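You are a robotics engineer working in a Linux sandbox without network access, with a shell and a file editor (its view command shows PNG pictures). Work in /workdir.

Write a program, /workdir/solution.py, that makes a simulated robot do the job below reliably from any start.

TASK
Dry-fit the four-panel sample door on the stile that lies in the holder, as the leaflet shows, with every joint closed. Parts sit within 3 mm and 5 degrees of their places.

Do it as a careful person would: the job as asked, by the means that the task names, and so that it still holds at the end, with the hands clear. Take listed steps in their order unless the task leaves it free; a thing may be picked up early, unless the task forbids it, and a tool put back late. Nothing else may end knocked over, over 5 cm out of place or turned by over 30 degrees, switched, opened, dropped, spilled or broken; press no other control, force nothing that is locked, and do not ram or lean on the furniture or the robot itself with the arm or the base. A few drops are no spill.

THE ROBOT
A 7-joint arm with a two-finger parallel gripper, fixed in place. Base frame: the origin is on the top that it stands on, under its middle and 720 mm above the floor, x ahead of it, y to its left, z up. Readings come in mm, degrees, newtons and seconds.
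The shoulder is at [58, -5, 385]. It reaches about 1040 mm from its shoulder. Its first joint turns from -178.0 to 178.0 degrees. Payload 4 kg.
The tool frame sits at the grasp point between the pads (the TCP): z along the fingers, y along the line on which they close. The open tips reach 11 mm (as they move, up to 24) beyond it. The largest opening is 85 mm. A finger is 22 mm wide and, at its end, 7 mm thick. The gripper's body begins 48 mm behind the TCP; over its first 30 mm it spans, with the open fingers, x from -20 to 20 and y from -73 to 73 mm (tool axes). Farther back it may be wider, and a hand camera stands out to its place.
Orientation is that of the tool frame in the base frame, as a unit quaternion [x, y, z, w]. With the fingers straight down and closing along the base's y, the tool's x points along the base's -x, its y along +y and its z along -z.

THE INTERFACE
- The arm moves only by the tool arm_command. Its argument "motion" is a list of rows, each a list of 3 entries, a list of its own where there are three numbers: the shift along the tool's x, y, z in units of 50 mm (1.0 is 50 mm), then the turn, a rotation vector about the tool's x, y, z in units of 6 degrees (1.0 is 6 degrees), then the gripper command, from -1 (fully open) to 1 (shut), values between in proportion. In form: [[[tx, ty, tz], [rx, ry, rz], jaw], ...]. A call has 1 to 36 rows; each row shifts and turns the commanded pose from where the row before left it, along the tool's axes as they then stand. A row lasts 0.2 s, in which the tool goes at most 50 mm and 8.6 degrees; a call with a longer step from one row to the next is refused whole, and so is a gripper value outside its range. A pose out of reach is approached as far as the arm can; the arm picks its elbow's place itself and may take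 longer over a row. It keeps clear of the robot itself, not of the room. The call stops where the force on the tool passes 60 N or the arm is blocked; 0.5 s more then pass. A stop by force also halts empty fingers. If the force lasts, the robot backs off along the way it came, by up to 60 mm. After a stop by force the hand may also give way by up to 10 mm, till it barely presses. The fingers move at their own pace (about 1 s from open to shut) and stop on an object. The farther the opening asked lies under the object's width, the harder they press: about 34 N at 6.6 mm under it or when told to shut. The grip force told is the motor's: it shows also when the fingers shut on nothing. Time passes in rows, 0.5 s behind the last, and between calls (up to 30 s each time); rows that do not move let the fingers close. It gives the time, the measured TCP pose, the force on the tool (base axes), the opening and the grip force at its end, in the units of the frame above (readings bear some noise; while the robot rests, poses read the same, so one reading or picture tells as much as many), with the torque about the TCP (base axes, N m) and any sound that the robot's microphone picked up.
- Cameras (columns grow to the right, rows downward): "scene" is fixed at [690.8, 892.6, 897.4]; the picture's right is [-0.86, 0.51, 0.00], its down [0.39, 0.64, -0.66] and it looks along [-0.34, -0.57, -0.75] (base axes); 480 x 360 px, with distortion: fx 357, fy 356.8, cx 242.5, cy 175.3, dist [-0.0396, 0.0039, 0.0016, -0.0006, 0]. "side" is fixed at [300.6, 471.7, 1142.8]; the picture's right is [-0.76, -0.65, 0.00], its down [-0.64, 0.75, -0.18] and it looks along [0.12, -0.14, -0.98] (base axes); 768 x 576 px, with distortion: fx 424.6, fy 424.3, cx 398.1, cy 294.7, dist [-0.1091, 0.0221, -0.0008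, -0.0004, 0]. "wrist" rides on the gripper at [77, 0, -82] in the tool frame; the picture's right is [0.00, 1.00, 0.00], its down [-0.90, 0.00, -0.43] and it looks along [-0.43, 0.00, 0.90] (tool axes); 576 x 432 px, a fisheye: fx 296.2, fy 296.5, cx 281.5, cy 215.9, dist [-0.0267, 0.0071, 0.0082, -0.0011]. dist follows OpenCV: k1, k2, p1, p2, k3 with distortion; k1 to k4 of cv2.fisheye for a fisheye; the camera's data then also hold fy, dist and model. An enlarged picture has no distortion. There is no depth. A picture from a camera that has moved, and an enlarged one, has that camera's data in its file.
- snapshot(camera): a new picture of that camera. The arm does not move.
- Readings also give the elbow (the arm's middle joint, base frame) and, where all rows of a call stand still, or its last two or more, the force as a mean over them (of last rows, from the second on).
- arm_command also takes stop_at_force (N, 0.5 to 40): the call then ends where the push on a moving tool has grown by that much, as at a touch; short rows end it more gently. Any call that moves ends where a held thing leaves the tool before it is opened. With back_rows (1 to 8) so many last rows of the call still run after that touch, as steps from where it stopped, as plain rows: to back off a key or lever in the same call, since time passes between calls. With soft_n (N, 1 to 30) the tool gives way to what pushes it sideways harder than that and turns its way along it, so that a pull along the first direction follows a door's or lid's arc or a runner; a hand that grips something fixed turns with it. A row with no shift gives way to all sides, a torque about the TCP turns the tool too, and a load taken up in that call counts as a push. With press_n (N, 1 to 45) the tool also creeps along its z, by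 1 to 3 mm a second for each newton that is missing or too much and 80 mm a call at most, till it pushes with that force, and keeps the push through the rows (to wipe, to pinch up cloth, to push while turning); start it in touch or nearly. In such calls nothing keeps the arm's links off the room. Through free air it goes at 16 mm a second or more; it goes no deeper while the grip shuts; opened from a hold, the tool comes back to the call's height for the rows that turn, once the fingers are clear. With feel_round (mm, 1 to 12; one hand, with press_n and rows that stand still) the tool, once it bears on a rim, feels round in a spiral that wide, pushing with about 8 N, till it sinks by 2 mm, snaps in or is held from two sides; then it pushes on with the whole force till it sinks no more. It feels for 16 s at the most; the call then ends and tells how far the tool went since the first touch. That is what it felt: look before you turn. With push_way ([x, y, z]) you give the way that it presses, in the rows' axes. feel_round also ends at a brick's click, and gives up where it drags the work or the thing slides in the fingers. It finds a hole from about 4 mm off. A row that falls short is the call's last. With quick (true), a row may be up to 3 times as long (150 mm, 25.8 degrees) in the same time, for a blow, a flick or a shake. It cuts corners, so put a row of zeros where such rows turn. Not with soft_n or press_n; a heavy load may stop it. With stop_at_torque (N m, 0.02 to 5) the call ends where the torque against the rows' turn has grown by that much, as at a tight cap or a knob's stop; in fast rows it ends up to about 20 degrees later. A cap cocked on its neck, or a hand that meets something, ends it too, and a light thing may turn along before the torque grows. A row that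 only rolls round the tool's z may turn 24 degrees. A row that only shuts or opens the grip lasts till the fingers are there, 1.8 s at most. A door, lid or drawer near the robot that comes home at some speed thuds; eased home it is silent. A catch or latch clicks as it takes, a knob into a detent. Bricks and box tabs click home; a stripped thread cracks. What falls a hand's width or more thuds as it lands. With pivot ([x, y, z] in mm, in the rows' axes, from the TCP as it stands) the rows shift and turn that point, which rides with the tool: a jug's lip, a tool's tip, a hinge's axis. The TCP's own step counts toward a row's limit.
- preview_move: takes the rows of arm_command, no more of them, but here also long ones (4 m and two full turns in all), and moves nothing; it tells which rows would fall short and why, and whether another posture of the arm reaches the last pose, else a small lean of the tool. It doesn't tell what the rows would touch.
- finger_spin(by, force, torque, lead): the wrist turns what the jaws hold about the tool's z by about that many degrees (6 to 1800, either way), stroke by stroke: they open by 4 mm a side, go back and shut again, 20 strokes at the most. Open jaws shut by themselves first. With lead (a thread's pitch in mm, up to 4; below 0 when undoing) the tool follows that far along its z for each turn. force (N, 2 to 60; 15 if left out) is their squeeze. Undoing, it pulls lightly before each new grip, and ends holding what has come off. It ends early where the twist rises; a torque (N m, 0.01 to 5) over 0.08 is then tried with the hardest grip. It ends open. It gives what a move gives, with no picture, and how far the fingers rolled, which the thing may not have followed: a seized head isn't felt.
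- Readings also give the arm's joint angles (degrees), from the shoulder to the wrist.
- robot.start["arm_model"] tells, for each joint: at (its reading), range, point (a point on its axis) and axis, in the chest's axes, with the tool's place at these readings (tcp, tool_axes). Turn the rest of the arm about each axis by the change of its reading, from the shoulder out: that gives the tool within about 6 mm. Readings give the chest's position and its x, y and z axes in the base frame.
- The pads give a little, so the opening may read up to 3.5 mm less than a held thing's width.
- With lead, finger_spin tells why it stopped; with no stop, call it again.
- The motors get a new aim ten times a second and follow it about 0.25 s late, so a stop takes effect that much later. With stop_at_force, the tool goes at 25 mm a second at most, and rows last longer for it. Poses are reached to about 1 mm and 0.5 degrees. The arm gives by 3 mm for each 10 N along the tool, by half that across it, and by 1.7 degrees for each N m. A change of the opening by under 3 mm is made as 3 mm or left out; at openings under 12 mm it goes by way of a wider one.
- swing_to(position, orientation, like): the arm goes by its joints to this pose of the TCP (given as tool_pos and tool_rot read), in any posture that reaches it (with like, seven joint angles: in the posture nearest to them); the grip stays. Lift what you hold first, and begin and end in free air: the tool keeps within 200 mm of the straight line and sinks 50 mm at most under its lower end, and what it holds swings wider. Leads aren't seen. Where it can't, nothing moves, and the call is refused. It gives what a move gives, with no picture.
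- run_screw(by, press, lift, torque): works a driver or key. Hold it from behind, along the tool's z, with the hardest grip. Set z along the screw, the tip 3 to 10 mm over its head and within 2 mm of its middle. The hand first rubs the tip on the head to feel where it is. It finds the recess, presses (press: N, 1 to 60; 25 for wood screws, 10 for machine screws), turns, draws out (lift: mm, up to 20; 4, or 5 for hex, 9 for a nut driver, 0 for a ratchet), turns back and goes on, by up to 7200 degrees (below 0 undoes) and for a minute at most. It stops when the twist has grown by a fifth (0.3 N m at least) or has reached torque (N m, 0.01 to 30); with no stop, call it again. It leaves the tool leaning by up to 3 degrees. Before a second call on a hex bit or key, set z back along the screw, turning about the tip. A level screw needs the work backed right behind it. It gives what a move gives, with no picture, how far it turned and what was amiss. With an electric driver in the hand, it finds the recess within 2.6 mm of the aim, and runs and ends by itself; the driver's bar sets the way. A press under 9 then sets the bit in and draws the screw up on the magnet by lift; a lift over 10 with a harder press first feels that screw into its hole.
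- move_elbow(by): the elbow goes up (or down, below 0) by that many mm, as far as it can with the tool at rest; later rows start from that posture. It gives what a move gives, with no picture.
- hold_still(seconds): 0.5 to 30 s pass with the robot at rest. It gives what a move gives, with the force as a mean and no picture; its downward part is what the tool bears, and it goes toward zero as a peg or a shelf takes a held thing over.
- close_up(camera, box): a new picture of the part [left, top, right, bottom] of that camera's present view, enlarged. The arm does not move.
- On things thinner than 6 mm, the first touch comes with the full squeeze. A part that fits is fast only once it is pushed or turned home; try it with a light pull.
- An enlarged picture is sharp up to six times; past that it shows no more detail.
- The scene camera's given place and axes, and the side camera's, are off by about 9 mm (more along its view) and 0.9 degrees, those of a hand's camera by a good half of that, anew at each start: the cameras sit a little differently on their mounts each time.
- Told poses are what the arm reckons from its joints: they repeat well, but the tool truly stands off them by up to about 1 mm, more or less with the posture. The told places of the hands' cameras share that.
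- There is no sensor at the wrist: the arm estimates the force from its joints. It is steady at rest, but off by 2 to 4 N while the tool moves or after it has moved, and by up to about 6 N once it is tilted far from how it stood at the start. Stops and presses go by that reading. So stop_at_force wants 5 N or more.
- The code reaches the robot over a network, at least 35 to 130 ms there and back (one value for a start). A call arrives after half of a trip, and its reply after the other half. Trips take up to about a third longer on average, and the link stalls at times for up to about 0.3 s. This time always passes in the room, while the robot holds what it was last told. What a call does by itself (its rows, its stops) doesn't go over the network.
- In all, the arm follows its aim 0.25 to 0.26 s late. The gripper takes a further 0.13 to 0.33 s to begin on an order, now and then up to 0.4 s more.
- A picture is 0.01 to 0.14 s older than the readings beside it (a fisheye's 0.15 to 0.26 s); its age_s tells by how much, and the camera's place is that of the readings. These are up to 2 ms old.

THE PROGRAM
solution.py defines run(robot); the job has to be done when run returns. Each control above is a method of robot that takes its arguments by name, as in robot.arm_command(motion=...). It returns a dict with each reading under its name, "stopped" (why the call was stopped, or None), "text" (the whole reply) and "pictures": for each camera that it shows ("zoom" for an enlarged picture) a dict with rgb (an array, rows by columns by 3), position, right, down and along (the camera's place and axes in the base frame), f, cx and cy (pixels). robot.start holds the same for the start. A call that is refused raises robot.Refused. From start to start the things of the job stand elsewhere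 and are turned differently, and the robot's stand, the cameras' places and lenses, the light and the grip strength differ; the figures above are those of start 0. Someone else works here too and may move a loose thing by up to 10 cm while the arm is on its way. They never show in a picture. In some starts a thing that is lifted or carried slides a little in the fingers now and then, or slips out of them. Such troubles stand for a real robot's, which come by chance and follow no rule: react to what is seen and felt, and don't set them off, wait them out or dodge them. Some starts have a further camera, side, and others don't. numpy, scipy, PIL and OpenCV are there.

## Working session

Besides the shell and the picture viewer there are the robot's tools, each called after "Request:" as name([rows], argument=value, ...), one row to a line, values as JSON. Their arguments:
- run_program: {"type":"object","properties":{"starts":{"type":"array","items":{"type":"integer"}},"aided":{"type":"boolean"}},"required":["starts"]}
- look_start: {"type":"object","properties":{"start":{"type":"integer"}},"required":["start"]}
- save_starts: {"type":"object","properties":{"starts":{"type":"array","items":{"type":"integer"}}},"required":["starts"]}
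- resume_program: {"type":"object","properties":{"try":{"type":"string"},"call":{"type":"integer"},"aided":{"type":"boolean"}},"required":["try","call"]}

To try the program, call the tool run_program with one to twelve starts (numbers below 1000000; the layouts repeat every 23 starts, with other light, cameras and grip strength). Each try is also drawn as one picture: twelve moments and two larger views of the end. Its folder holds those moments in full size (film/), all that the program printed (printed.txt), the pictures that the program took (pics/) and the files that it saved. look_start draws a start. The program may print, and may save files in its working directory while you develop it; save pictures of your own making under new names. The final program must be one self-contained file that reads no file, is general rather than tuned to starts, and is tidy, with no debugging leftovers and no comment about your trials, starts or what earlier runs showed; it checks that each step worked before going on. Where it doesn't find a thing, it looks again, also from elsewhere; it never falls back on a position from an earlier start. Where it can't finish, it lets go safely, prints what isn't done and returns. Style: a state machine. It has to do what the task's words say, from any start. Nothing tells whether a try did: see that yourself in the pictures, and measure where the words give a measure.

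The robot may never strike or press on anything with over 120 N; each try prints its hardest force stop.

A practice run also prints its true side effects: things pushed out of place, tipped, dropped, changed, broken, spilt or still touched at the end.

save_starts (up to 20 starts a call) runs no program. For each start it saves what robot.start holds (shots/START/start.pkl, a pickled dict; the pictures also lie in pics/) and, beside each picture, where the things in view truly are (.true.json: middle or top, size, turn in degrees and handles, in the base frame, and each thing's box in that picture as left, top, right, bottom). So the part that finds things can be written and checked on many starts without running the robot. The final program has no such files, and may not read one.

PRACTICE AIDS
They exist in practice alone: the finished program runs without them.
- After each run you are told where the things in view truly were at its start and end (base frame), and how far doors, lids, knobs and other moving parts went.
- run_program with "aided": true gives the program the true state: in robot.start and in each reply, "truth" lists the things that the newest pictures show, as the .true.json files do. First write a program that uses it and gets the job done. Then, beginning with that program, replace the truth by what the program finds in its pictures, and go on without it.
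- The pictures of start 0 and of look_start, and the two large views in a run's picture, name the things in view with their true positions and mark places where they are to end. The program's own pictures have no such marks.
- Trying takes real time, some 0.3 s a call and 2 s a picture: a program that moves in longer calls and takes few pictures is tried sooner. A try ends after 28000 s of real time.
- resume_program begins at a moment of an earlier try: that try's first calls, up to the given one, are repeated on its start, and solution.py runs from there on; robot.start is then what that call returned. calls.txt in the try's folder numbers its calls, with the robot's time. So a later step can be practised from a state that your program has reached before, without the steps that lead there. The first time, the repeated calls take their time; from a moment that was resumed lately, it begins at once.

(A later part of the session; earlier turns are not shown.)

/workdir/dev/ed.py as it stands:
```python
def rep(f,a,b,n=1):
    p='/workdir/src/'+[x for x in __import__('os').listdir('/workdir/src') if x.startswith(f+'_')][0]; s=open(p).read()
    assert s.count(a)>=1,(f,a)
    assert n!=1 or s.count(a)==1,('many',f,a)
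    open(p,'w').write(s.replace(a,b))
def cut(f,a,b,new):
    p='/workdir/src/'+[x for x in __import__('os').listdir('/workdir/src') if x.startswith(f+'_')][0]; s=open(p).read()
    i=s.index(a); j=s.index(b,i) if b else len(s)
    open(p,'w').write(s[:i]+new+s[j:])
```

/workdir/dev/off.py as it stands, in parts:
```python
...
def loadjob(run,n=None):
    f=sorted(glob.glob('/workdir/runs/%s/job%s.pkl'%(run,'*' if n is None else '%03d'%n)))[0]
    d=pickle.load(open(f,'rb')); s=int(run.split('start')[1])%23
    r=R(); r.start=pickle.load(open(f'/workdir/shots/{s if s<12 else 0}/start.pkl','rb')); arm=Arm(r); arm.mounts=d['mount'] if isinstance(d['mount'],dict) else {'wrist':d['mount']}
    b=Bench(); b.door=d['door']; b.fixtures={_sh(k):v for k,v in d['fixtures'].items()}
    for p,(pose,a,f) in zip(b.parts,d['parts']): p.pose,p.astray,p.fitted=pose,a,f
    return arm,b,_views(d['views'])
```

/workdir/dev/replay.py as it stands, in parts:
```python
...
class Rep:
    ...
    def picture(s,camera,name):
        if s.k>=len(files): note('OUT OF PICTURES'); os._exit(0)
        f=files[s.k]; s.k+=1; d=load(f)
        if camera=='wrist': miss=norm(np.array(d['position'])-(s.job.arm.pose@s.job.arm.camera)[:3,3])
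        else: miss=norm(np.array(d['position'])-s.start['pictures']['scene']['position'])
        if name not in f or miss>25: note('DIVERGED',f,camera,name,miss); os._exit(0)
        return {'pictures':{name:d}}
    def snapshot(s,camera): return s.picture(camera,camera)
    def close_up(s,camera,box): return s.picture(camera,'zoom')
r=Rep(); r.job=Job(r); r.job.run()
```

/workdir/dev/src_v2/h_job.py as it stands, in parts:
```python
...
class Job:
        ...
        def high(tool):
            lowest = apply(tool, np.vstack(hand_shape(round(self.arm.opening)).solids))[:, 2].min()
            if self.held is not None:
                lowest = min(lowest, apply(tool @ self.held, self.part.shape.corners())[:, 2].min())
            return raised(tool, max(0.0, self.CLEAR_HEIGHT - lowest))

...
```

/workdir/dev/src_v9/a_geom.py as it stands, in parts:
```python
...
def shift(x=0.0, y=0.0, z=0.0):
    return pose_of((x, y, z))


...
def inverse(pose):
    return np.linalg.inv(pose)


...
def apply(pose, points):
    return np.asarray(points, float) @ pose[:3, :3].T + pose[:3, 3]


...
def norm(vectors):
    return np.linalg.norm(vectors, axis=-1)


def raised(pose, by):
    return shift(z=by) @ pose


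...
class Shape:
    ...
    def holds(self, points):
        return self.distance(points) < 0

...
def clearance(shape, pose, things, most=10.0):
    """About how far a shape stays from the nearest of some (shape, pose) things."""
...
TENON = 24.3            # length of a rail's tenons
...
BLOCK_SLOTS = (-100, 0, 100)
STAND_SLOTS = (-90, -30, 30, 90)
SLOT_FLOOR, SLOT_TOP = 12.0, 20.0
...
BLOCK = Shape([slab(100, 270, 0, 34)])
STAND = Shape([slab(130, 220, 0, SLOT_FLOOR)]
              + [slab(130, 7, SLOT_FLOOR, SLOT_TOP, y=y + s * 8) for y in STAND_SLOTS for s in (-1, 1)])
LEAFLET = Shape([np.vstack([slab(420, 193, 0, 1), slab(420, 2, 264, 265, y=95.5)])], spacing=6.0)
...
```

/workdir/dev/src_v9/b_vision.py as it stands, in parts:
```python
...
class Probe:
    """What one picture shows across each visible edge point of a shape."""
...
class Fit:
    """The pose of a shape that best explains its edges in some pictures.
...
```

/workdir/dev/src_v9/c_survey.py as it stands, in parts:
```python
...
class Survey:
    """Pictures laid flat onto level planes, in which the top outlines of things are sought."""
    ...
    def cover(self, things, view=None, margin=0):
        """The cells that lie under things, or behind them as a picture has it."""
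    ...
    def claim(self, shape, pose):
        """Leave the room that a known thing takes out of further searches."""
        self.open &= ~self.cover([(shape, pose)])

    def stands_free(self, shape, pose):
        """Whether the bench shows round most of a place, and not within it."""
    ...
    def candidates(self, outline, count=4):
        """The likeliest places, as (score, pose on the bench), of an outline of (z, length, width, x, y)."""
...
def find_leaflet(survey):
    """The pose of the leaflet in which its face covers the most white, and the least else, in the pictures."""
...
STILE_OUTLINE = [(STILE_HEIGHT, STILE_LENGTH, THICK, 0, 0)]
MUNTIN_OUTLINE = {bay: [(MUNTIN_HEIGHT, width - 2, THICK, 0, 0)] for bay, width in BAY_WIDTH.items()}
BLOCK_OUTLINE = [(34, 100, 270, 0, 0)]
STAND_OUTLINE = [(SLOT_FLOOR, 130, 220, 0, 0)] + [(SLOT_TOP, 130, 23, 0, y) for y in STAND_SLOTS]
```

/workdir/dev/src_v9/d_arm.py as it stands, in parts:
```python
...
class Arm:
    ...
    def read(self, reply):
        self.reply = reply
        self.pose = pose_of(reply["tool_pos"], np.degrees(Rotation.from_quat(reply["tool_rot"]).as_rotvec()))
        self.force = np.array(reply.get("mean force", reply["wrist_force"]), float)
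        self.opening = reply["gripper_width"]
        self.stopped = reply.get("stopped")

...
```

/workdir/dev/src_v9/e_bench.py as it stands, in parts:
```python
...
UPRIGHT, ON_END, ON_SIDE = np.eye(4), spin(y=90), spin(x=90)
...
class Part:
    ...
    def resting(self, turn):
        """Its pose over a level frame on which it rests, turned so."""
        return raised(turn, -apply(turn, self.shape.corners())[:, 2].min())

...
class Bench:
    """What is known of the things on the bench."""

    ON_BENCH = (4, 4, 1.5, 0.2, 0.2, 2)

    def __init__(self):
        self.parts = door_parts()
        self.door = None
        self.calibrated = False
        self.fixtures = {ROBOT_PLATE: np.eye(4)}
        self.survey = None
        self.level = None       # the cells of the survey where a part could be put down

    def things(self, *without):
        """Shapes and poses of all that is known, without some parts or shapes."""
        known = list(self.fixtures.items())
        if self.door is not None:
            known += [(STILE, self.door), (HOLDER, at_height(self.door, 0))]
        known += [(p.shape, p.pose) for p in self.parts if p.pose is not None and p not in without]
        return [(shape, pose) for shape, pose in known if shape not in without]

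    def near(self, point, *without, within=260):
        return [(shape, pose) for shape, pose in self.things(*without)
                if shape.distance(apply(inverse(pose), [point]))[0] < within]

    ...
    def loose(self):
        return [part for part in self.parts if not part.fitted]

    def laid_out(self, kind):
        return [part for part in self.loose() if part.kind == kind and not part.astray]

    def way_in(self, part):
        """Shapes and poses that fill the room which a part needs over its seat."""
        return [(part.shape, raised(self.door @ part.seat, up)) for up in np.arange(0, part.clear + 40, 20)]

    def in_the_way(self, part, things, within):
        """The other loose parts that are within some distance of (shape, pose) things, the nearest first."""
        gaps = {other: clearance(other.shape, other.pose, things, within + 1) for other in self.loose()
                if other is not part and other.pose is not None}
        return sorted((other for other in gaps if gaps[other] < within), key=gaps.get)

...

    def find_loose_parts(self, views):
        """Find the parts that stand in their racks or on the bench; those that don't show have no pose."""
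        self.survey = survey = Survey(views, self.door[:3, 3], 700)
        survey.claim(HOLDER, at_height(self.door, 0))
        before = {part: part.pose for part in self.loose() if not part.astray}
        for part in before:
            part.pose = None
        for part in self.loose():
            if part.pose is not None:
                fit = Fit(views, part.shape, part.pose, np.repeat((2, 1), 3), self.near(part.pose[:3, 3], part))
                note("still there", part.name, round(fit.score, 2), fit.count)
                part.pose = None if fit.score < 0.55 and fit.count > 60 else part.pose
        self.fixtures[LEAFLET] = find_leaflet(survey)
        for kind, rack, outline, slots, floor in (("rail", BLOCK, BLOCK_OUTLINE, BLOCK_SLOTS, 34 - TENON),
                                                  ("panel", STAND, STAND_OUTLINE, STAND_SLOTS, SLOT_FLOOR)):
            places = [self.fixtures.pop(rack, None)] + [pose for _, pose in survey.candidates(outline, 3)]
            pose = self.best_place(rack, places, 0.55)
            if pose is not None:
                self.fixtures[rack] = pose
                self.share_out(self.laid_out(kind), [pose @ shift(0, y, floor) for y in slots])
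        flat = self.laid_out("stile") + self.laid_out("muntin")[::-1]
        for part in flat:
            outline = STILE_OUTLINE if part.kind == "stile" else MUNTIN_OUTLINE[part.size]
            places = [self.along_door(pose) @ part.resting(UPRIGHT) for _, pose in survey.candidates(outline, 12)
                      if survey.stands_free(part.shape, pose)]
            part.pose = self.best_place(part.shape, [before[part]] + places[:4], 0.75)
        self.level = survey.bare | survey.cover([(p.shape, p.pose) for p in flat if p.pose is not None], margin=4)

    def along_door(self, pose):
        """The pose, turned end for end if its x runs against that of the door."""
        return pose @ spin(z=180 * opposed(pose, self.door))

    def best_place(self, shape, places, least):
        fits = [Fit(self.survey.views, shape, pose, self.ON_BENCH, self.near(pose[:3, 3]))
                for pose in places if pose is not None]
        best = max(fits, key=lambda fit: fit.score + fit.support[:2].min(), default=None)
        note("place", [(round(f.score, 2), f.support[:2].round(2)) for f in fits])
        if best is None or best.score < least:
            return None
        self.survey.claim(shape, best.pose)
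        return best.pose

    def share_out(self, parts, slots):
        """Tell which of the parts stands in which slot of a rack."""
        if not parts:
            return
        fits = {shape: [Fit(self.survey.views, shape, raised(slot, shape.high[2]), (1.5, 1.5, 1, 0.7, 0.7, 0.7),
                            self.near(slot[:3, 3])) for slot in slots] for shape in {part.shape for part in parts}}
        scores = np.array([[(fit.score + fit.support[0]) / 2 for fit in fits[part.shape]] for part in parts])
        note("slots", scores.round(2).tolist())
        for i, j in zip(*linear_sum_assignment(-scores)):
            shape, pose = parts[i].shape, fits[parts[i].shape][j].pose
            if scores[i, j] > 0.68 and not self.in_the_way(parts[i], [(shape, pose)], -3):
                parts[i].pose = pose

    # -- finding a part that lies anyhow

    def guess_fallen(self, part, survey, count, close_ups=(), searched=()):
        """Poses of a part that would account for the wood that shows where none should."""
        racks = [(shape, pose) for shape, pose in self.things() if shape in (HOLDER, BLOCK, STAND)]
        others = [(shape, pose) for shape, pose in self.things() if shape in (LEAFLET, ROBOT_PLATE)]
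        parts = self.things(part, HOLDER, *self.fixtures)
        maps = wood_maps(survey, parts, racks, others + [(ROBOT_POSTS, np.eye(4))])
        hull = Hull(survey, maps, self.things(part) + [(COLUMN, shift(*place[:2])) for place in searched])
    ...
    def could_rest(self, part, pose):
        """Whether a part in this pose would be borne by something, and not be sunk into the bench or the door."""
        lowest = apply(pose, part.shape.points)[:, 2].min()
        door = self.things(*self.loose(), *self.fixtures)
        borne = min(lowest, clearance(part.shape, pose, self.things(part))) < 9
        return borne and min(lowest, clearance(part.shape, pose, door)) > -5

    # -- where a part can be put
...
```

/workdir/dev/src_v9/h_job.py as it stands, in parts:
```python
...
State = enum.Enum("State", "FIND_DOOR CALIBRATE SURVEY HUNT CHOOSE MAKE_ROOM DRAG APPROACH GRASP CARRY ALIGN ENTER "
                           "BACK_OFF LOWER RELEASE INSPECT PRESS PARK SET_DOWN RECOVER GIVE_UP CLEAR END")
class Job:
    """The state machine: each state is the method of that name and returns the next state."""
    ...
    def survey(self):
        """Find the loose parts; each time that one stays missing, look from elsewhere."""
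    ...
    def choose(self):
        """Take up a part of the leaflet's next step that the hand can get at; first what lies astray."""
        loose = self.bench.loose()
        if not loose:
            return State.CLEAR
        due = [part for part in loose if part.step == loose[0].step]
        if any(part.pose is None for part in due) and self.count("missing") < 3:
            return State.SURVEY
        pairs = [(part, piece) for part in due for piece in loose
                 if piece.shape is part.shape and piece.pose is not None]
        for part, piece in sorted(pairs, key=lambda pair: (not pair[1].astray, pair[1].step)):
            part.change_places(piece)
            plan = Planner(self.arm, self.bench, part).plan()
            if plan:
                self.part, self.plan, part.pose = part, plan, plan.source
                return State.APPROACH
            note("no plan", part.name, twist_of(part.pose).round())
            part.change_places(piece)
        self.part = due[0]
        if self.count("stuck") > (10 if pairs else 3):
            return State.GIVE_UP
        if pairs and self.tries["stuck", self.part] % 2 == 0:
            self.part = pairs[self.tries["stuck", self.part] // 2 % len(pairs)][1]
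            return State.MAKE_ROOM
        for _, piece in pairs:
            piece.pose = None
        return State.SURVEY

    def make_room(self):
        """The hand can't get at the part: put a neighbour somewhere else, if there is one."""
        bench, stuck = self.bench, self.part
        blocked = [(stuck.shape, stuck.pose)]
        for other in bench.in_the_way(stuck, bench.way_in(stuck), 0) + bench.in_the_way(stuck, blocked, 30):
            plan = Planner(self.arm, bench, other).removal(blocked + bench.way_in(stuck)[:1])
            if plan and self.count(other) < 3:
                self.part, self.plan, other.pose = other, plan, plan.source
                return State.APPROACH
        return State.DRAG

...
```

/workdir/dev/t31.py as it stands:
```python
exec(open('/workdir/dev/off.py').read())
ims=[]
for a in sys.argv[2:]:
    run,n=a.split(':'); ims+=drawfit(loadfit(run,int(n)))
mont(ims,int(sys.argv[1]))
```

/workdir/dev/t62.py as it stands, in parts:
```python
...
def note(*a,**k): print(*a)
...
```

View /tmp/a.png

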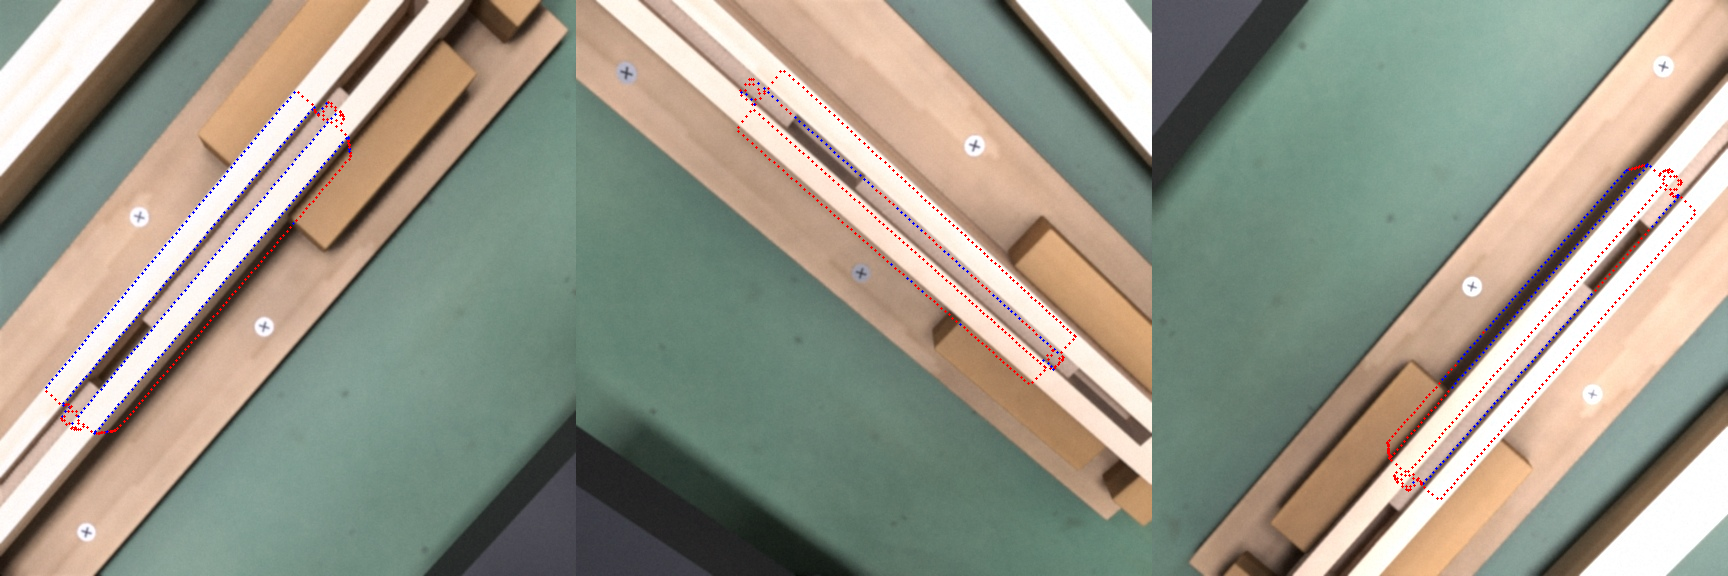

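```bash
cd /workdir; python3 - <<'EOF'
s=open('dev/replay.py').read()
s=s.replace("if name not in f or miss>25: note('DIVERGED',f,camera,name,miss); os._exit(0)","""if name not in f or miss>25:
            note('DIVERGED',f,camera,name,miss)
            if any(x.name=='look_round' for x in __import__('traceback').extract_stack()): s.k-=1; raise Skip()
            os._exit(0)""")
s=s.replace("r=Rep();","""class Skip(BaseException): pass
_lr=Job.look_round
def lr(self,*a):
    try: return _lr(self,*a)
    except Skip: return []
Job.look_round=lr
r=Rep();""")
open('dev/replay.py','w').write(s)
EOF
time python3 dev/replay.py 040_start22; grep -v "steer\|^swing\|   fit\|^hull\|^fallen\|^place\|^groove" replays/040_start22/log.txt | cut -c1-200 | tail -n +26 | head -60; grep "^\[('narrow" replays/040_start22/log.txt | tail -1
```

```text
slots [[0.84, 0.61, 0.91, 0.51], [0.37, 0.92, 0.41, 0.85], [0.84, 0.61, 0.91, 0.51], [0.37, 0.92, 0.41, 0.85]]
[('narrow rail (step 2)', [259.3, -140.8, 101.9, 0.3, -0.3, 116.9]), ('lock rail (step 2)', [349.1, -96.7, 102.1, 94.9, 152.9, -0.3]), ('wide rail (step 2)', [171.4, -186.4, 98.7, -0.2, -0.0, 117.1]),
== HUNT  36 [80. 19.  0. 85.  0. 64. -0.]
hunt long muntin (step 4) [-116.  856.   54.   20.  112.   57.] #22
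hunt long muntin (step 4) [228. 151.  37. -13.   0. -96.] #23
DIVERGED /workdir/runs/040_start22/pics/164_zoom.png wrist zoom 400.676050376179
hunt long muntin (step 4) [227. 347.  42.  94.  97.  40.] #24
== CHOOSE  40 [ 55.  17.   0. 105.  -3.  59. -79.]
== APPROACH narrow rail (step 2) 40 [ 55.  17.   0. 105.  -3.  59. -79.]
plan 2.0 [   0.    0.   58. -118.  118.   19.] 0 40.0 open 64.0 aside 0 short 0 seat [265. 401. 122.   0.  -0.  90.] tilts 17.91749839965551 17.99743901990737
== GRASP narrow rail (step 2) 40 [-19.  17.   0. 128.  17.  49.  34.]
opening 40.0 force [0. 0. 0.] off [-0.  0.  0. -0. -0. -0.]
   in hand [ 0.51  0.26  0.18 -0.15  0.12  0.02]
== CARRY narrow rail (step 2) 43 [-19.  23.   0. 131.  20.  41.  29.]
== ALIGN narrow rail (step 2) 43 [ 53.  38.   0.  91. -16.  63. -44.]
   in hand [-0.13  0.29 -0.59 -0.17  0.27  0.03]
   in hand [ 0.32 -0.76  0.51 -0.04  0.24  0.31]
== ENTER narrow rail (step 2) 48 [ 53.  38.   0.  92. -17.  61. -44.]
== LOWER narrow rail (step 2) 48 [ 53.  40.   0.  93. -17.  58. -42.]
seated at [-0.   0.  -3.5 -0.   0.   0. ] [0. 0. 0.] None
== RELEASE narrow rail (step 2) 48 [ 53.  42.   0.  94. -18.  56. -42.]
== INSPECT narrow rail (step 2) 48 [ 53.  37.   0.  91. -16.  64. -45.]
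gap [-1.2 -1.1] 
== CHOOSE narrow rail (step 2) 48 [ 49.  35.   0.  77. -15.  82. 135.]
== APPROACH lock rail (step 2) 48 [ 49.  35.   0.  77. -15.  82. 135.]
plan 0.0 [   0.    0.   58. -112.  112.   28.] 0 50.0 open 74.0 aside 0 short 0 seat [266. 206. 122.   0.  -0.  90.] tilts 28.099619516174748 27.997431545109013
DIVERGED /workdir/runs/040_start22/pics/205_zoom.png wrist zoom 197.8898158967089
[('narrow rail (step 2)', [259.3, -140.8, 101.9, 0.3, -0.3, 116.9]), ('lock rail (step 2)', [349.1, -96.7, 102.1, 94.9, 152.9, -0.3]), ('wide rail (step 2)', [171.4, -186.4, 98.7, -0.2, -0.0, 117.1]), ('short panel (step 3)', [406.8, 577.1, 47.3, -0.7, -0.4, 76.5]), ('long panel (step 3)', [347.8, 590.9, 47.1, 0.5, 0.7, 76.8]), ('short muntin (step 4)', [430.8, 310.7, 16.7, 0.1, 0.1, 100.1]), ('long muntin (step 4)', None), ('short panel (step 5)', [290.5, 605.6, 46.5, 0.2, -0.1, 76.7]), ('long panel (step 5)', [233.4, 618.9, 46.9, 0.1, -0.0, 76.5]), ('top stile (step 6)', [359.7, 219.3, 19.4, 0.1, -0.2, 88.1])]
real	1m51.754s
user	2m17.886s
sys	0m4.944s
```

```bash
cd /workdir; cat > /tmp/e.py <<'EOF'
exec(open('/workdir/dev/ed.py').read())
cut('e','''    def find_loose_parts(self, views):''','''    def along_door(self, pose):''','''    def find_loose_parts(self, views):
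        """Find the parts that stand in their racks or on the bench; those that are gone have no pose."""
        self.survey = survey = Survey(views, self.door[:3, 3], 700)
        self.fixtures[LEAFLET] = find_leaflet(survey)
        for shape, pose in self.things(*self.loose(), BLOCK, STAND):
            survey.claim(shape, pose)
        before = {part: part.pose for part in self.loose() if not part.astray}
        for part in before:
            part.pose = None
        for part in self.loose():
            if part.pose is not None and self.in_sight(part.shape, part.pose):
                fit = Fit(views, part.shape, part.pose, np.repeat((2, 1), 3), self.near(part.pose[:3, 3], part))
                note("still there", part.name, round(fit.score, 2), fit.count)
                part.pose = None if fit.score < 0.55 else part.pose
        self.find_rack("rail", BLOCK, BLOCK_OUTLINE, [shift(0, y, 34 - TENON) for y in BLOCK_SLOTS])
        self.find_rack("panel", STAND, STAND_OUTLINE, [shift(0, y, SLOT_FLOOR) for y in STAND_SLOTS])
        flat = self.laid_out("stile") + self.laid_out("muntin")[::-1]
        for part in flat:
            outline = STILE_OUTLINE if part.kind == "stile" else MUNTIN_OUTLINE[part.size]
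            places = [self.along_door(pose) @ part.resting(UPRIGHT) for _, pose in survey.candidates(outline, 12)
                      if survey.stands_free(part.shape, pose)]
            part.pose = self.best_place(part.shape, before[part], places[:4], 0.75)
        for part, pose in before.items():
            if part.pose is None and pose is not None and not self.in_sight(part.shape, pose):
                part.pose = pose
        self.level = survey.bare | survey.cover([(p.shape, p.pose) for p in flat if p.pose is not None], margin=4)

    def in_sight(self, shape, pose):
        """Whether the survey shows enough of a place to tell if a thing is there."""
        others = self.near(pose[:3, 3], shape)
        return sum(len(Probe(view, shape, pose, others, 1).index) for view in self.survey.views) > len(shape.points) / 4

    def find_rack(self, kind, rack, outline, slots):
        places = [pose for _, pose in self.survey.candidates(outline, 3)]
        pose = self.best_place(rack, self.fixtures.pop(rack, None), places, 0.55)
        if pose is not None:
            self.fixtures[rack] = pose
            self.share_out(self.laid_out(kind), [pose @ slot for slot in slots])

''')
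cut('e','''    def best_place(self''','''    def share_out(''','''    def best_place(self, shape, before, places, least):
        """The place that shows the shape most surely, or where it was before if that is out of sight."""
        if before is not None and not self.in_sight(shape, before):
            return before
        fits = [Fit(self.survey.views, shape, pose, self.ON_BENCH, self.near(pose[:3, 3]))
                for pose in [before] + places if pose is not None and self.in_sight(shape, pose)]
        best = max(fits, key=lambda fit: (fit.score + fit.support[:2].min() - 0.8) * np.sqrt(fit.count), default=None)
        note("place", [(round(f.score, 2), f.support[:2].round(2), f.count) for f in fits])
        if best is None or best.score < least:
            return None
        self.survey.claim(shape, best.pose)
        return best.pose

''')
rep('e','''        """Whether a part in this pose would be borne by something, and not be sunk into the bench or the door."""
        lowest = apply(pose, part.shape.points)[:, 2].min()
        door = self.things(*self.loose(), *self.fixtures)
        borne = min(lowest, clearance(part.shape, pose, self.things(part))) < 9
        return borne and min(lowest, clearance(part.shape, pose, door)) > -5
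''','''        """Whether a part in this pose would be borne by something, and not be sunk into the bench or other parts."""
        lowest = apply(pose, part.shape.points)[:, 2].min()
        door, body = self.things(*self.loose(), *self.fixtures), apply(pose, part.shape.body(300))
        buried = sum(shape.holds(apply(inverse(place), body)).mean()
                     for shape, place in self.things(part, *self.fixtures))
        borne = min(lowest - 4, clearance(part.shape, pose, self.things(part))) < 9
        return borne and buried < 0.3 and min(lowest, clearance(part.shape, pose, door)) > -5
''')
rep('h','''        for _, piece in pairs:
            piece.pose = None
        return State.SURVEY
''','''        for part, piece in pairs:
            for doubtful in [piece] + self.bench.in_the_way(piece, self.bench.way_in(part), 0):
                doubtful.pose = None
        return State.SURVEY
''')
rep('h','''        blocked = [(stuck.shape, stuck.pose)]
        for other in bench.in_the_way(stuck, bench.way_in(stuck), 0) + bench.in_the_way(stuck, blocked, 30):
''','''        blocked, on_seat = [(stuck.shape, stuck.pose)], bench.in_the_way(stuck, bench.way_in(stuck), 0)
        for other in on_seat + bench.in_the_way(stuck, blocked, 30):
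''')
rep('h','''                return State.APPROACH
        return State.DRAG
''','''                return State.APPROACH
        self.part = on_seat[0] if on_seat else stuck
        return State.DRAG
''')
rep('h','''"""The hand can't get at the part: put a neighbour somewhere else, if there is one."""''','''"""The hand can't get at the part or its seat: put what is in the way somewhere else."""''')
EOF
python3 /tmp/e.py; python3 dev/final.py; ls runs | wc -l; ls runs/*/job*.pkl | wc -l; grep -c "^survey" runs/0[34]*/log.txt | awk -F: '{s+=$2} END {print s}'; grep -v "steer\|^swing" runs/041_start45/log.txt | grep -B8 -A8 "TROUBLE" | cut -c1-200
```

```text
2382 lines; long: []
138
928
261
   fit [ 0.4   0.14  1.78 -0.21 -0.07 -0.08] sup [0.   0.27 0.08 0.28 0.03 0.39] seen [17. 91. 29. 73.  7. 36.] score 0.2 #86
   fit [ 0.93 -0.01  1.04 -0.2   0.07 -0.03] sup [0.03 0.41 0.2  0.39 0.12 0.63] seen [17. 96. 19. 72.  7. 43.] score 0.31 #87
   fit [ 0.6  -0.11  5.1  -0.07 -0.73  0.04] sup [0.   0.58 0.75 0.57 0.17 0.75] seen [15. 63. 21. 52.  9. 29.] score 0.44 #88
   fit [ 0.68  0.18 -1.41  0.03  0.4  -0.19] sup [0.02 0.37 0.03 0.35 0.03 0.51] seen [ 21. 107.  20.  77.  17.  54.] score 0.24 #89
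   fit [ 0.39  0.09  0.75 -0.1  -0.18  0.04] sup [0.   0.34 0.14 0.34 0.04 0.44] seen [15. 57. 22. 49. 12. 28.] score 0.28 #90
   fit [-0.13  0.31  0.33 -0.14  0.06 -0.08] sup [0.   0.14 0.   0.13 0.   0.16] seen [ 21. 110.   9.  89.  10.  45.] score 0.1 #91
   fit [-0.27  0.05 -3.2  -0.01  0.61  0.04] sup [0.02 0.37 0.02 0.32 0.01 0.46] seen [ 21. 103.  29.  68.  16.  55.] score 0.23 #92
   fit [-0.05  0.1   0.19 -0.06 -0.05  0.14] sup [0.   0.23 0.02 0.24 0.02 0.27] seen [15. 45. 20. 40. 10. 26.] score 0.19 #93
TROUBLE Trouble('the part is not in the fingers as it should be')
== RECOVER short muntin (step 4) 731.9 [47.8, 58.6, 4.4, 91.9, 13.0, 38.6, -136.4]
== SURVEY short muntin (step 4) 741.1 [46.1, 30.5, 1.8, 77.6, 11.1, 80.2, -127.6]
survey #94
place [(0.94, array([0.85, 1.  ])), (0.99, array([1.  , 0.97])), (0.99, array([1.  , 0.97])), (0.76, array([0.94, 0.3 ]))]
place [(0.93, array([0.94, 0.93])), (0.92, array([0.94, 0.92])), (0.92, array([0.93, 0.92])), (0.92, array([0.94, 0.92]))]
slots [[0.94, 0.53, 0.57, 0.68], [0.44, 0.39, 0.42, 0.94]]
place [(1.0, array([0.99, 1.  ])), (1.0, array([0.99, 1.  ])), (0.29, array([0.56, 0.23]))]
place [(0.96, array([0.93, 0.97])), (0.96, array([0.92, 0.97])), (0.7, array([0.64, 0.74])), (0.62, array([0.6 , 0.61])), (0.96, array([0.93, 0.97]))]
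```

```bash
cd /workdir; python3 - <<'EOF'
exec(open('/workdir/dev/ed.py').read())
rep('e','min(lowest - 4, clearance(part.shape, pose, self.things(part))) < 9','min(lowest, clearance(part.shape, pose, self.things(part), 12)) < 12')
EOF
grep -v "steer\|^swing" runs/041_start45/log.txt | grep -B17 -A14 "TROUBLE" | cut -c1-230 | sed -n '1,9p;26,33p'; python3 dev/t31.py 3 041_start45:83 041_start45:84 041_start45:85
```

```text
gap [0.9 0.4] 
== CHOOSE long panel (step 3) 700.9 [40.0, 30.0, -1.0, 95.4, -13.2, 70.5, 145.5]
== APPROACH short muntin (step 4) 700.9 [40.0, 30.0, -1.0, 95.4, -13.2, 70.5, 145.5]
plan 6.1 [ 18.   0.  17. 178.  -0.  23.] 1 26.0 open 42.0 aside 0 short 0 seat [265. 130. 121.  -0.  -0. -90.] tilts 14.991741554610439 15.007948378446581
   fit [ 0.86  0.13  1.93 -0.01  0.12 -0.08] sup [0.97 1.   0.97 1.   0.97 0.99] seen [ 27. 146.  24. 131.  15.  50.] score 0.99 #83
== GRASP short muntin (step 4) 721.0 [50.7, 46.1, 1.9, 83.1, 11.4, 60.8, -136.0]
   fit [-0.2  -0.77 -0.02  0.05  0.14 -0.01] sup [0.92 0.99 0.81 1.   0.76 0.98] seen [ 27. 146.  17. 125.  14.  53.] score 0.97 #84
opening 26.0 force [-0.13  0.06 -0.48] off [-0.51 -0.47  0.13  0.17 -0.29  0.13]
   fit [ 0.65 -0.09 -0.01 -0.14  0.24  0.09] sup [0.02 0.54 0.42 0.52 0.15 0.77] seen [17. 71. 23. 56.  7. 33.] score 0.4 #85
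place [(0.96, array([0.93, 0.97])), (0.96, array([0.92, 0.97])), (0.7, array([0.64, 0.74])), (0.62, array([0.6 , 0.61])), (0.96, array([0.93, 0.97]))]
place [(0.28, array([0.27, 0.29])), (0.94, array([0.83, 0.95])), (0.61, array([0.65, 0.59]))]
[('short muntin (step 4)', [445.4, 237.3, 13.3, 0.1, 0.1, 100.7]), ('long muntin (step 4)', [435.2, 75.4, 13.2, 0.1, -0.0, 86.6]), ('short panel (step 5)', [408.5, 575.1, 46.4, 0.1, -0.0, 76.5]), ('long panel (step 5)', [232.9, 61
== CHOOSE short muntin (step 4) 776.1 [59.8, 38.7, -17.9, 54.1, 12.4, 76.5, -6.7]
== APPROACH short muntin (step 4) 776.1 [59.8, 38.7, -17.9, 54.1, 12.4, 76.5, -6.7]
plan 6.1 [ 18.   0.  17. 178.  -0.  23.] 1 26.0 open 42.0 aside 0 short 0 seat [265. 130. 121.  -0.  -0. -90.] tilts 14.986638047859374 15.007948378446581
   fit [ 0.22 -0.09  1.49 -0.03  0.11 -0.14] sup [0.97 1.   0.96 1.   0.97 0.99] seen [ 27. 147.  24. 132.  15.  50.] score 0.99 #95
```

View /tmp/a.png

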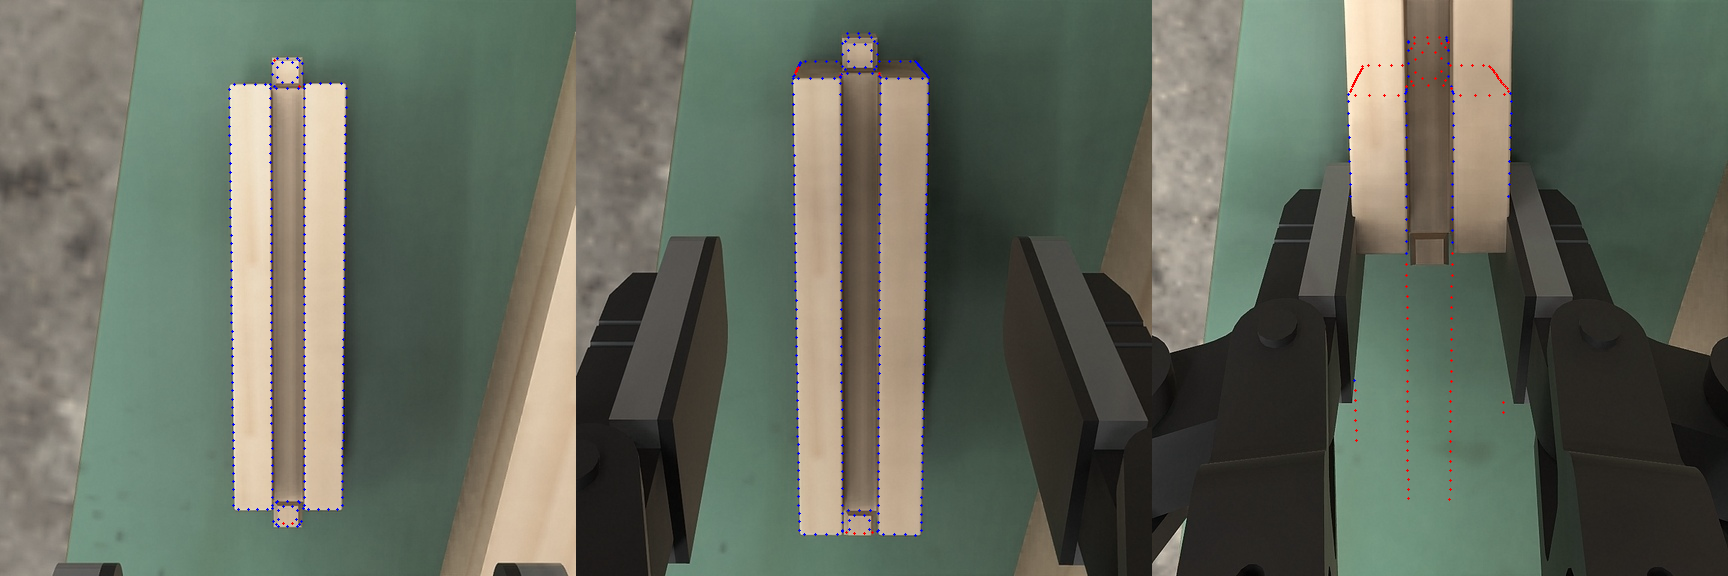

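```bash
cd /workdir; rm -f runs/r040_start22; cat > dev/t63.py <<'EOF'
exec(open('/workdir/dev/off.py').read())
import re,ast
cv2.setNumThreads(1)
k=int(sys.argv[1]); jobs=[]
for d in sorted(glob.glob('/workdir/runs/03[3-9]_*')+glob.glob('/workdir/runs/04*')):
    if not os.path.exists(d+'/log.txt'): continue
    n=None
    for l in open(d+'/log.txt'):
        if l.startswith('survey #'): n=int(l.split('#')[1])
        elif l.startswith("[('") and n: jobs.append((os.path.basename(d),n,ast.literal_eval(l))); n=None
print(len(jobs))
for run,n,old in jobs[k::2]:
    arm,b,vs=loadjob(run,n)
    b.find_loose_parts(vs); out=[]
    for p in b.loose():
        o=[x for nm,x in old if nm==p.name][0]
        same=[x for nm,x in old if nm.split('(')[0]==p.name.split('(')[0] and x]
        if p.pose is None:
            if o is not None: out.append('LOST '+p.name)
        elif not any(norm(np.array(x[:3])-p.pose[:3,3])<5 for x in same): out.append('%s %s %s was %s'%('NEW' if o is None else 'MOVED',p.name,p.pose[:3,3].round(),o and o[:3]))
    if out: print(run,n,len(vs),out,flush=True)
EOF
(OMP_NUM_THREADS=1 OPENBLAS_NUM_THREADS=1 python3 dev/t63.py 0 > /tmp/r0.txt 2>&1 &  OMP_NUM_THREADS=1 OPENBLAS_NUM_THREADS=1 python3 dev/t63.py 1 > /tmp/r1.txt 2>&1; wait); cat /tmp/r0.txt /tmp/r1.txt | cut -c1-330
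```

```text
Still running in the background as job /tmp/bash_jobs.1000/f815d384e22e (pid 11191).
```

```bash
cat /tmp/r0.txt /tmp/r1.txt | cut -c1-330
```

```text
162
033_start34 159 5 ['NEW long panel (step 5) [344. 647.  46.] was None']
035_start24 148 4 ['LOST top stile (step 6)']
035_start24 154 4 ['LOST top stile (step 6)']
041_start22 22 3 ['NEW long muntin (step 4) [435.  77.  15.] was None']
041_start45 13 5 ['NEW narrow rail (step 2) [ 259. -143.  101.] was None', 'NEW lock rail (step 2) [349. -98. 102.] was None', 'NEW wide rail (step 2) [ 169. -188.  101.] was None']
162
033_start23 50 5 ['MOVED long panel (step 5) [328. 620.  50.] was [336.1, 621.7, 48.5]']
034_start24 134 4 ['LOST top stile (step 6)']
034_start24 146 4 ['LOST top stile (step 6)']
035_start33 23 4 ['LOST top stile (step 6)']
035_start33 50 4 ['LOST top stile (step 6)']
035_start33 77 4 ['MOVED long panel (step 5) [176. 673.  43.] was [185.3, 672.0, 43.4]']
037_start2 13 5 ['MOVED short panel (step 5) [579. 206.  45.] was [578.4, 205.4, 50.3]', 'MOVED long panel (step 5) [631. 177.  46.] was [629.9, 176.6, 51.3]']
037_start9 28 5 ['LOST long panel (step 3)']
038_start11 39 5 ['LOST long panel (step 5)']
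041_start22 13 5 ['NEW narrow rail (step 2) [ 260. -141.  100.] was None', 'NEW lock rail (step 2) [350. -95. 101.] was None', 'NEW wide rail (step 2) [ 171. -187.   99.] was None']
```

```bash
cd /workdir; cat > dev/t64.py <<'EOF'
exec(open('/workdir/dev/off.py').read())
def note(*a,**k): print('   ',*a)
for a in sys.argv[1:]:
    run,n=a.split(':'); arm,b,vs=loadjob(run,int(n)); print(a)
    L=open('/workdir/runs/%s/log.txt'%run).read().split('survey #%s\n'%n)[1].split("\n[('")[0]; print('old',L)
    b.find_loose_parts(vs)
EOF
python3 dev/t64.py 035_start24:148 035_start33:23 037_start9:28 038_start11:39 035_start33:77 | sed 's/array//g' | cut -c1-200
```

```text
035_start24:148
old place [(0.97, ([0.99, 0.91])), (0.97, ([0.99, 0.91])), (0.97, ([0.99, 0.91])), (0.69, ([0.87, 0.22]))]
place [(0.87, ([0.92, 0.86])), (0.87, ([0.92, 0.86])), (0.88, ([0.92, 0.87])), (0.85, ([0.93, 0.85]))]
place [(0.75, ([0.92, 0.75])), (0.77, ([0.93, 0.77])), (0.34, ([0.06, 0.3 ]))]
    place [(0.98, ([0.99, 0.92]), 807), (0.98, ([0.99, 0.92]), 807), (0.98, ([0.99, 0.92]), 807), (0.7, ([0.87, 0.24]), 771)]
    place [(0.88, ([0.92, 0.87]), 2370), (0.88, ([0.92, 0.87]), 2372), (0.89, ([0.92, 0.88]), 2372), (0.88, ([0.92, 0.87]), 2373)]
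    place [(0.74, ([0.92, 0.73]), 1851), (0.73, ([0.91, 0.72]), 1851)]
035_start33:23
old place [(0.91, ([0.96, 0.75])), (0.92, ([0.96, 0.78])), (0.62, ([0.54, 0.92])), (0.73, ([0.81, 0.39]))]
slots [[0.91, 0.14, 0.77], [0.75, 0.17, 0.93]]
place [(0.78, ([0.89, 0.76])), (0.79, ([0.88, 0.78])), (0.79, ([0.89, 0.76])), (0.78, ([0.87, 0.76]))]
slots [[0.88, 0.69, 0.84, 0.61], [0.37, 0.91, 0.51, 0.79], [0.88, 0.69, 0.84, 0.61], [0.37, 0.91, 0.51, 0.79]]
place [(0.78, ([0.91, 0.78])), (0.78, ([0.91, 0.78])), (0.42, ([0.5 , 0.41])), (0.46, ([0.48, 0.48]))]
place [(0.97, ([0.97, 0.97])), (0.97, ([0.97, 0.97])), (0.38, ([0.4 , 0.38]))]
place [(0.98, ([0.94, 0.99])), (0.98, ([0.94, 0.99])), (0.98, ([0.93, 0.98]))]
    place [(0.91, ([0.97, 0.76]), 1279), (0.92, ([0.97, 0.79]), 1276), (0.62, ([0.61, 0.91]), 649), (0.73, ([0.82, 0.38]), 1130)]
    slots [[0.92, 0.16, 0.77], [0.76, 0.15, 0.93]]
    place [(0.78, ([0.89, 0.75]), 2274), (0.78, ([0.89, 0.75]), 2276), (0.78, ([0.89, 0.76]), 2276), (0.77, ([0.88, 0.74]), 2291)]
    slots [[0.87, 0.68, 0.83, 0.61], [0.36, 0.9, 0.51, 0.75], [0.87, 0.68, 0.83, 0.61], [0.36, 0.9, 0.51, 0.75]]
    place [(0.7, ([0.9, 0.7]), 1756), (0.7, ([0.91, 0.7 ]), 1755), (0.41, ([0.45, 0.4 ]), 1049), (0.74, ([0.96, 0.74]), 1767)]
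    place [(0.97, ([0.98, 0.97]), 871), (0.58, ([0.44, 0.58]), 875), (0.97, ([0.97, 0.97]), 871)]
    place [(0.98, ([0.94, 0.99]), 923), (0.59, ([0.39, 0.6 ]), 635), (0.98, ([0.92, 0.99]), 924), (0.56, ([0.42, 0.59]), 858), (0.98, ([0.93, 0.99]), 926)]
037_start9:28
old place [(0.93, ([0.97, 0.84])), (0.93, ([0.97, 0.84])), (0.77, ([0.9 , 0.45])), (0.66, ([0.67, 0.42]))]
slots [[0.15, 0.18, 0.93]]
place [(0.82, ([0.89, 0.81])), (0.81, ([0.89, 0.8 ])), (0.81, ([0.88, 0.8 ])), (0.81, ([0.89, 0.8 ]))]
slots [[0.93, 0.48, 0.9, 0.72], [0.49, 0.67, 0.41, 0.92], [0.93, 0.48, 0.9, 0.72], [0.49, 0.67, 0.41, 0.92]]
place [(0.99, ([0.94, 1.  ])), (1.0, ([0.96, 1.  ])), (0.87, ([0.28, 0.92])), (0.88, ([0.74, 0.86]))]
place [(0.96, ([0.95, 0.96])), (0.97, ([0.96, 0.97])), (0.68, ([0.5 , 0.71])), (0.64, ([0.52, 0.64])), (0.47, ([0.47, 0.5 ]))]
place [(0.91, ([0.96, 0.9 ])), (0.91, ([0.96, 0.91])), (0.67, ([0.86, 0.62])), (0.77, ([0.42, 0.89]))]
    place [(0.93, ([0.97, 0.83]), 1352), (0.93, ([0.97, 0.83]), 1352), (0.77, ([0.9 , 0.46]), 1359), (0.72, ([0.84, 0.32]), 1357)]
    slots [[0.18, 0.19, 0.94]]
    place [(0.82, ([0.88, 0.81]), 2771), (0.81, ([0.88, 0.79]), 2771), (0.81, ([0.87, 0.79]), 2771), (0.81, ([0.88, 0.79]), 2771)]
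    slots [[0.87, 0.58, 0.88, 0.71], [0.48, 0.62, 0.42, 0.93], [0.87, 0.58, 0.88, 0.71], [0.48, 0.62, 0.42, 0.93]]
    place [(0.98, ([1.  , 0.99]), 1352), (0.98, ([0.99, 0.98]), 1354), (0.85, ([0.26, 0.9 ]), 1292), (0.88, ([0.74, 0.85]), 1120)]
    place [(0.96, ([0.94, 0.96]), 1114), (0.96, ([0.95, 0.97]), 1104), (0.64, ([0.52, 0.65]), 449), (0.48, ([0.49, 0.5 ]), 1046)]
    place [(0.92, ([0.96, 0.91]), 381), (0.92, ([0.96, 0.92]), 381), (0.67, ([0.86, 0.62]), 291), (0.94, ([0.96, 0.94]), 381), (0.95, ([0.96, 0.95]), 381)]
038_start11:39
old place [(1.0, ([1., 1.])), (1.0, ([1., 1.])), (1.0, ([1., 1.])), (1.0, ([1., 1.]))]
place [(0.82, ([0.87, 0.81])), (0.82, ([0.87, 0.81])), (0.82, ([0.87, 0.81])), (0.82, ([0.87, 0.81]))]
slots [[0.8, 0.55, 0.89, 0.64], [0.44, 0.69, 0.47, 0.92], [0.8, 0.55, 0.89, 0.64], [0.44, 0.69, 0.47, 0.92]]
place [(0.95, ([0.71, 0.98])), (0.95, ([0.76, 0.98])), (0.69, ([0.33, 0.74])), (0.84, ([0.28, 0.89])), (0.58, ([0.4 , 0.61]))]
place [(0.98, ([0.96, 0.98])), (0.97, ([0.9 , 0.98])), (0.54, ([0.6 , 0.53])), (0.8, ([0.57, 0.81])), (0.58, ([0.52, 0.52]))]
place [(0.97, ([0.94, 0.98])), (0.97, ([0.94, 0.98]))]
    place [(1.0, ([1., 1.]), 1347), (1.0, ([1., 1.]), 1347), (1.0, ([1., 1.]), 1347), (1.0, ([1., 1.]), 1347)]
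    place [(0.82, ([0.87, 0.81]), 3166), (0.82, ([0.87, 0.81]), 3166), (0.82, ([0.87, 0.81]), 3167), (0.82, ([0.87, 0.81]), 3166)]
    slots [[0.79, 0.55, 0.85, 0.65], [0.5, 0.64, 0.44, 0.92], [0.79, 0.55, 0.85, 0.65], [0.5, 0.64, 0.44, 0.92]]
    place [(0.94, ([0.72, 0.97]), 1352), (0.94, ([0.72, 0.97]), 1359), (0.69, ([0.34, 0.74]), 1473), (0.84, ([0.27, 0.89]), 1279), (0.58, ([0.43, 0.61]), 1395)]
    place [(0.98, ([0.96, 0.98]), 1220), (0.97, ([0.91, 0.98]), 1217), (0.53, ([0.53, 0.5 ]), 1124)]
    place [(0.97, ([0.94, 0.98]), 622), (0.97, ([0.94, 0.97]), 623), (0.67, ([0.69, 0.66]), 302)]
035_start33:77
old place [(0.99, ([0.99, 0.95])), (0.99, ([0.99, 0.95])), (0.65, ([0.59, 0.97])), (0.62, ([0.53, 0.88]))]
place [(0.79, ([0.91, 0.75])), (0.8, ([0.92, 0.77])), (0.68, ([0.81, 0.65])), (0.8, ([0.92, 0.77]))]
slots [[0.86, 0.68, 0.91, 0.65], [0.36, 0.86, 0.43, 0.79], [0.86, 0.68, 0.91, 0.65], [0.36, 0.86, 0.43, 0.79]]
place [(0.82, ([0.86, 0.83])), (0.82, ([0.86, 0.83])), (0.5, ([0.47, 0.51]))]
place [(0.97, ([0.97, 0.97])), (0.97, ([0.98, 0.97])), (0.96, ([0.97, 0.97]))]
place [(0.97, ([0.86, 0.98])), (0.97, ([0.87, 0.98]))]
    place [(0.98, ([0.99, 0.94]), 1329), (0.98, ([0.99, 0.91]), 1328), (0.65, ([0.58, 0.98]), 632), (0.62, ([0.53, 0.9 ]), 657)]
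    place [(0.79, ([0.91, 0.75]), 2210), (0.8, ([0.92, 0.77]), 2211), (0.67, ([0.82, 0.65]), 2194), (0.8, ([0.92, 0.76]), 2211)]
    slots [[0.85, 0.68, 0.91, 0.66], [0.37, 0.86, 0.43, 0.76], [0.85, 0.68, 0.91, 0.66], [0.37, 0.86, 0.43, 0.76]]
    place [(0.76, ([0.89, 0.76]), 1695), (0.76, ([0.89, 0.76]), 1689), (0.45, ([0.63, 0.42]), 843)]
    place [(0.97, ([0.97, 0.97]), 871), (0.96, ([0.97, 0.97]), 871), (0.96, ([0.97, 0.97]), 871)]
    place [(0.97, ([0.88, 0.98]), 922), (0.97, ([0.88, 0.98]), 923)]
```

```bash
cd /workdir; cat > /tmp/e.py <<'EOF'
exec(open('/workdir/dev/ed.py').read())
cut('e','''    def share_out(''','''    # -- finding a part that lies anyhow''','''    def share_out(self, parts, slots):
        """Tell which of the parts stands in which slot of a rack; the second time round, what they hide is known."""
        standing = {}
        for least in (0.6, 0.72) if parts else ():
            others = [self.near(slot[:3, 3]) + [(part.shape, fit.guess) for k, (part, fit) in standing.items() if k != j]
                      for j, slot in enumerate(slots)]
            fits = {shape: [Fit(self.survey.views, shape, raised(slot, shape.high[2]), self.IN_SLOT, near)
                            for slot, near in zip(slots, others)] for shape in {part.shape for part in parts}}
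            scores = np.array([[(fit.score + fit.support[0]) / 2 for fit in fits[part.shape]] for part in parts])
            note("slots", scores.round(2).tolist())
            standing = {j: (parts[i], fits[parts[i].shape][j]) for i, j in zip(*linear_sum_assignment(-scores))
                        if scores[i, j] > least}
        for part, fit in standing.values():
            if not self.in_the_way(part, [(part.shape, fit.pose)], -3):
                part.pose = fit.pose

''')
rep('e','''    ON_BENCH = (4, 4, 1.5, 0.2, 0.2, 2)
''','''    ON_BENCH = (4, 4, 1.5, 0.2, 0.2, 2)         # how far off the first guess of a pose may be
    IN_SLOT = (1.5, 1.5, 1, 0.7, 0.7, 0.7)
''')
rep('e','''            outline = STILE_OUTLINE if part.kind == "stile" else MUNTIN_OUTLINE[part.size]
''','''            outline, least = (STILE_OUTLINE, 0.65) if part.kind == "stile" else (MUNTIN_OUTLINE[part.size], 0.75)
''')
rep('e','before[part], places[:4], 0.75)','before[part], places[:4], least)')
EOF
python3 /tmp/e.py; python3 dev/final.py;  python3 dev/t64.py 037_start9:28 038_start11:39 035_start33:77 033_start23:50 041_start45:94 041_start22:13 033_start34:159| sed 's/array//g' | grep "^    slots\|^0" | cut -c1-200
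```

```text
2386 lines; long: [1381]
037_start9:28
    slots [[0.18, 0.19, 0.94]]
    slots [[0.18, 0.19, 0.94]]
    slots [[0.87, 0.58, 0.88, 0.71], [0.48, 0.62, 0.42, 0.93], [0.87, 0.58, 0.88, 0.71], [0.48, 0.62, 0.42, 0.93]]
    slots [[0.87, 0.58, 0.88, 0.71], [0.48, 0.62, 0.42, 0.93], [0.87, 0.58, 0.88, 0.71], [0.48, 0.62, 0.42, 0.93]]
038_start11:39
    slots [[0.79, 0.55, 0.85, 0.65], [0.5, 0.64, 0.44, 0.92], [0.79, 0.55, 0.85, 0.65], [0.5, 0.64, 0.44, 0.92]]
    slots [[0.79, 0.55, 0.85, 0.65], [0.5, 0.64, 0.44, 0.92], [0.79, 0.55, 0.85, 0.65], [0.5, 0.64, 0.44, 0.92]]
035_start33:77
    slots [[0.85, 0.68, 0.91, 0.66], [0.37, 0.86, 0.43, 0.76], [0.85, 0.68, 0.91, 0.66], [0.37, 0.86, 0.43, 0.76]]
    slots [[0.85, 0.68, 0.91, 0.66], [0.37, 0.86, 0.43, 0.76], [0.85, 0.68, 0.91, 0.66], [0.37, 0.86, 0.43, 0.76]]
033_start23:50
    slots [[0.45, 0.69, 0.38, 0.91], [0.6, 0.43, 0.9, 0.66], [0.45, 0.69, 0.38, 0.91]]
    slots [[0.45, 0.69, 0.38, 0.91], [0.6, 0.43, 0.9, 0.66], [0.45, 0.69, 0.38, 0.91]]
041_start45:94
    slots [[0.94, 0.53, 0.57, 0.68], [0.44, 0.43, 0.42, 0.91]]
    slots [[0.94, 0.53, 0.57, 0.68], [0.44, 0.43, 0.42, 0.91]]
041_start22:13
    slots [[0.71, 0.81, 0.51], [0.87, 0.54, 0.55], [0.55, 0.53, 0.84]]
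    slots [[0.71, 0.81, 0.51], [0.87, 0.54, 0.55], [0.55, 0.53, 0.84]]
    slots [[0.74, 0.42, 0.84, 0.61], [0.47, 0.85, 0.32, 0.75], [0.74, 0.42, 0.84, 0.61], [0.47, 0.85, 0.32, 0.75]]
    slots [[0.74, 0.42, 0.84, 0.61], [0.47, 0.85, 0.32, 0.75], [0.74, 0.42, 0.84, 0.61], [0.47, 0.85, 0.32, 0.75]]
033_start34:159
    slots [[0.39, 0.74, 0.39, 0.45]]
    slots [[0.39, 0.74, 0.39, 0.45]]
```

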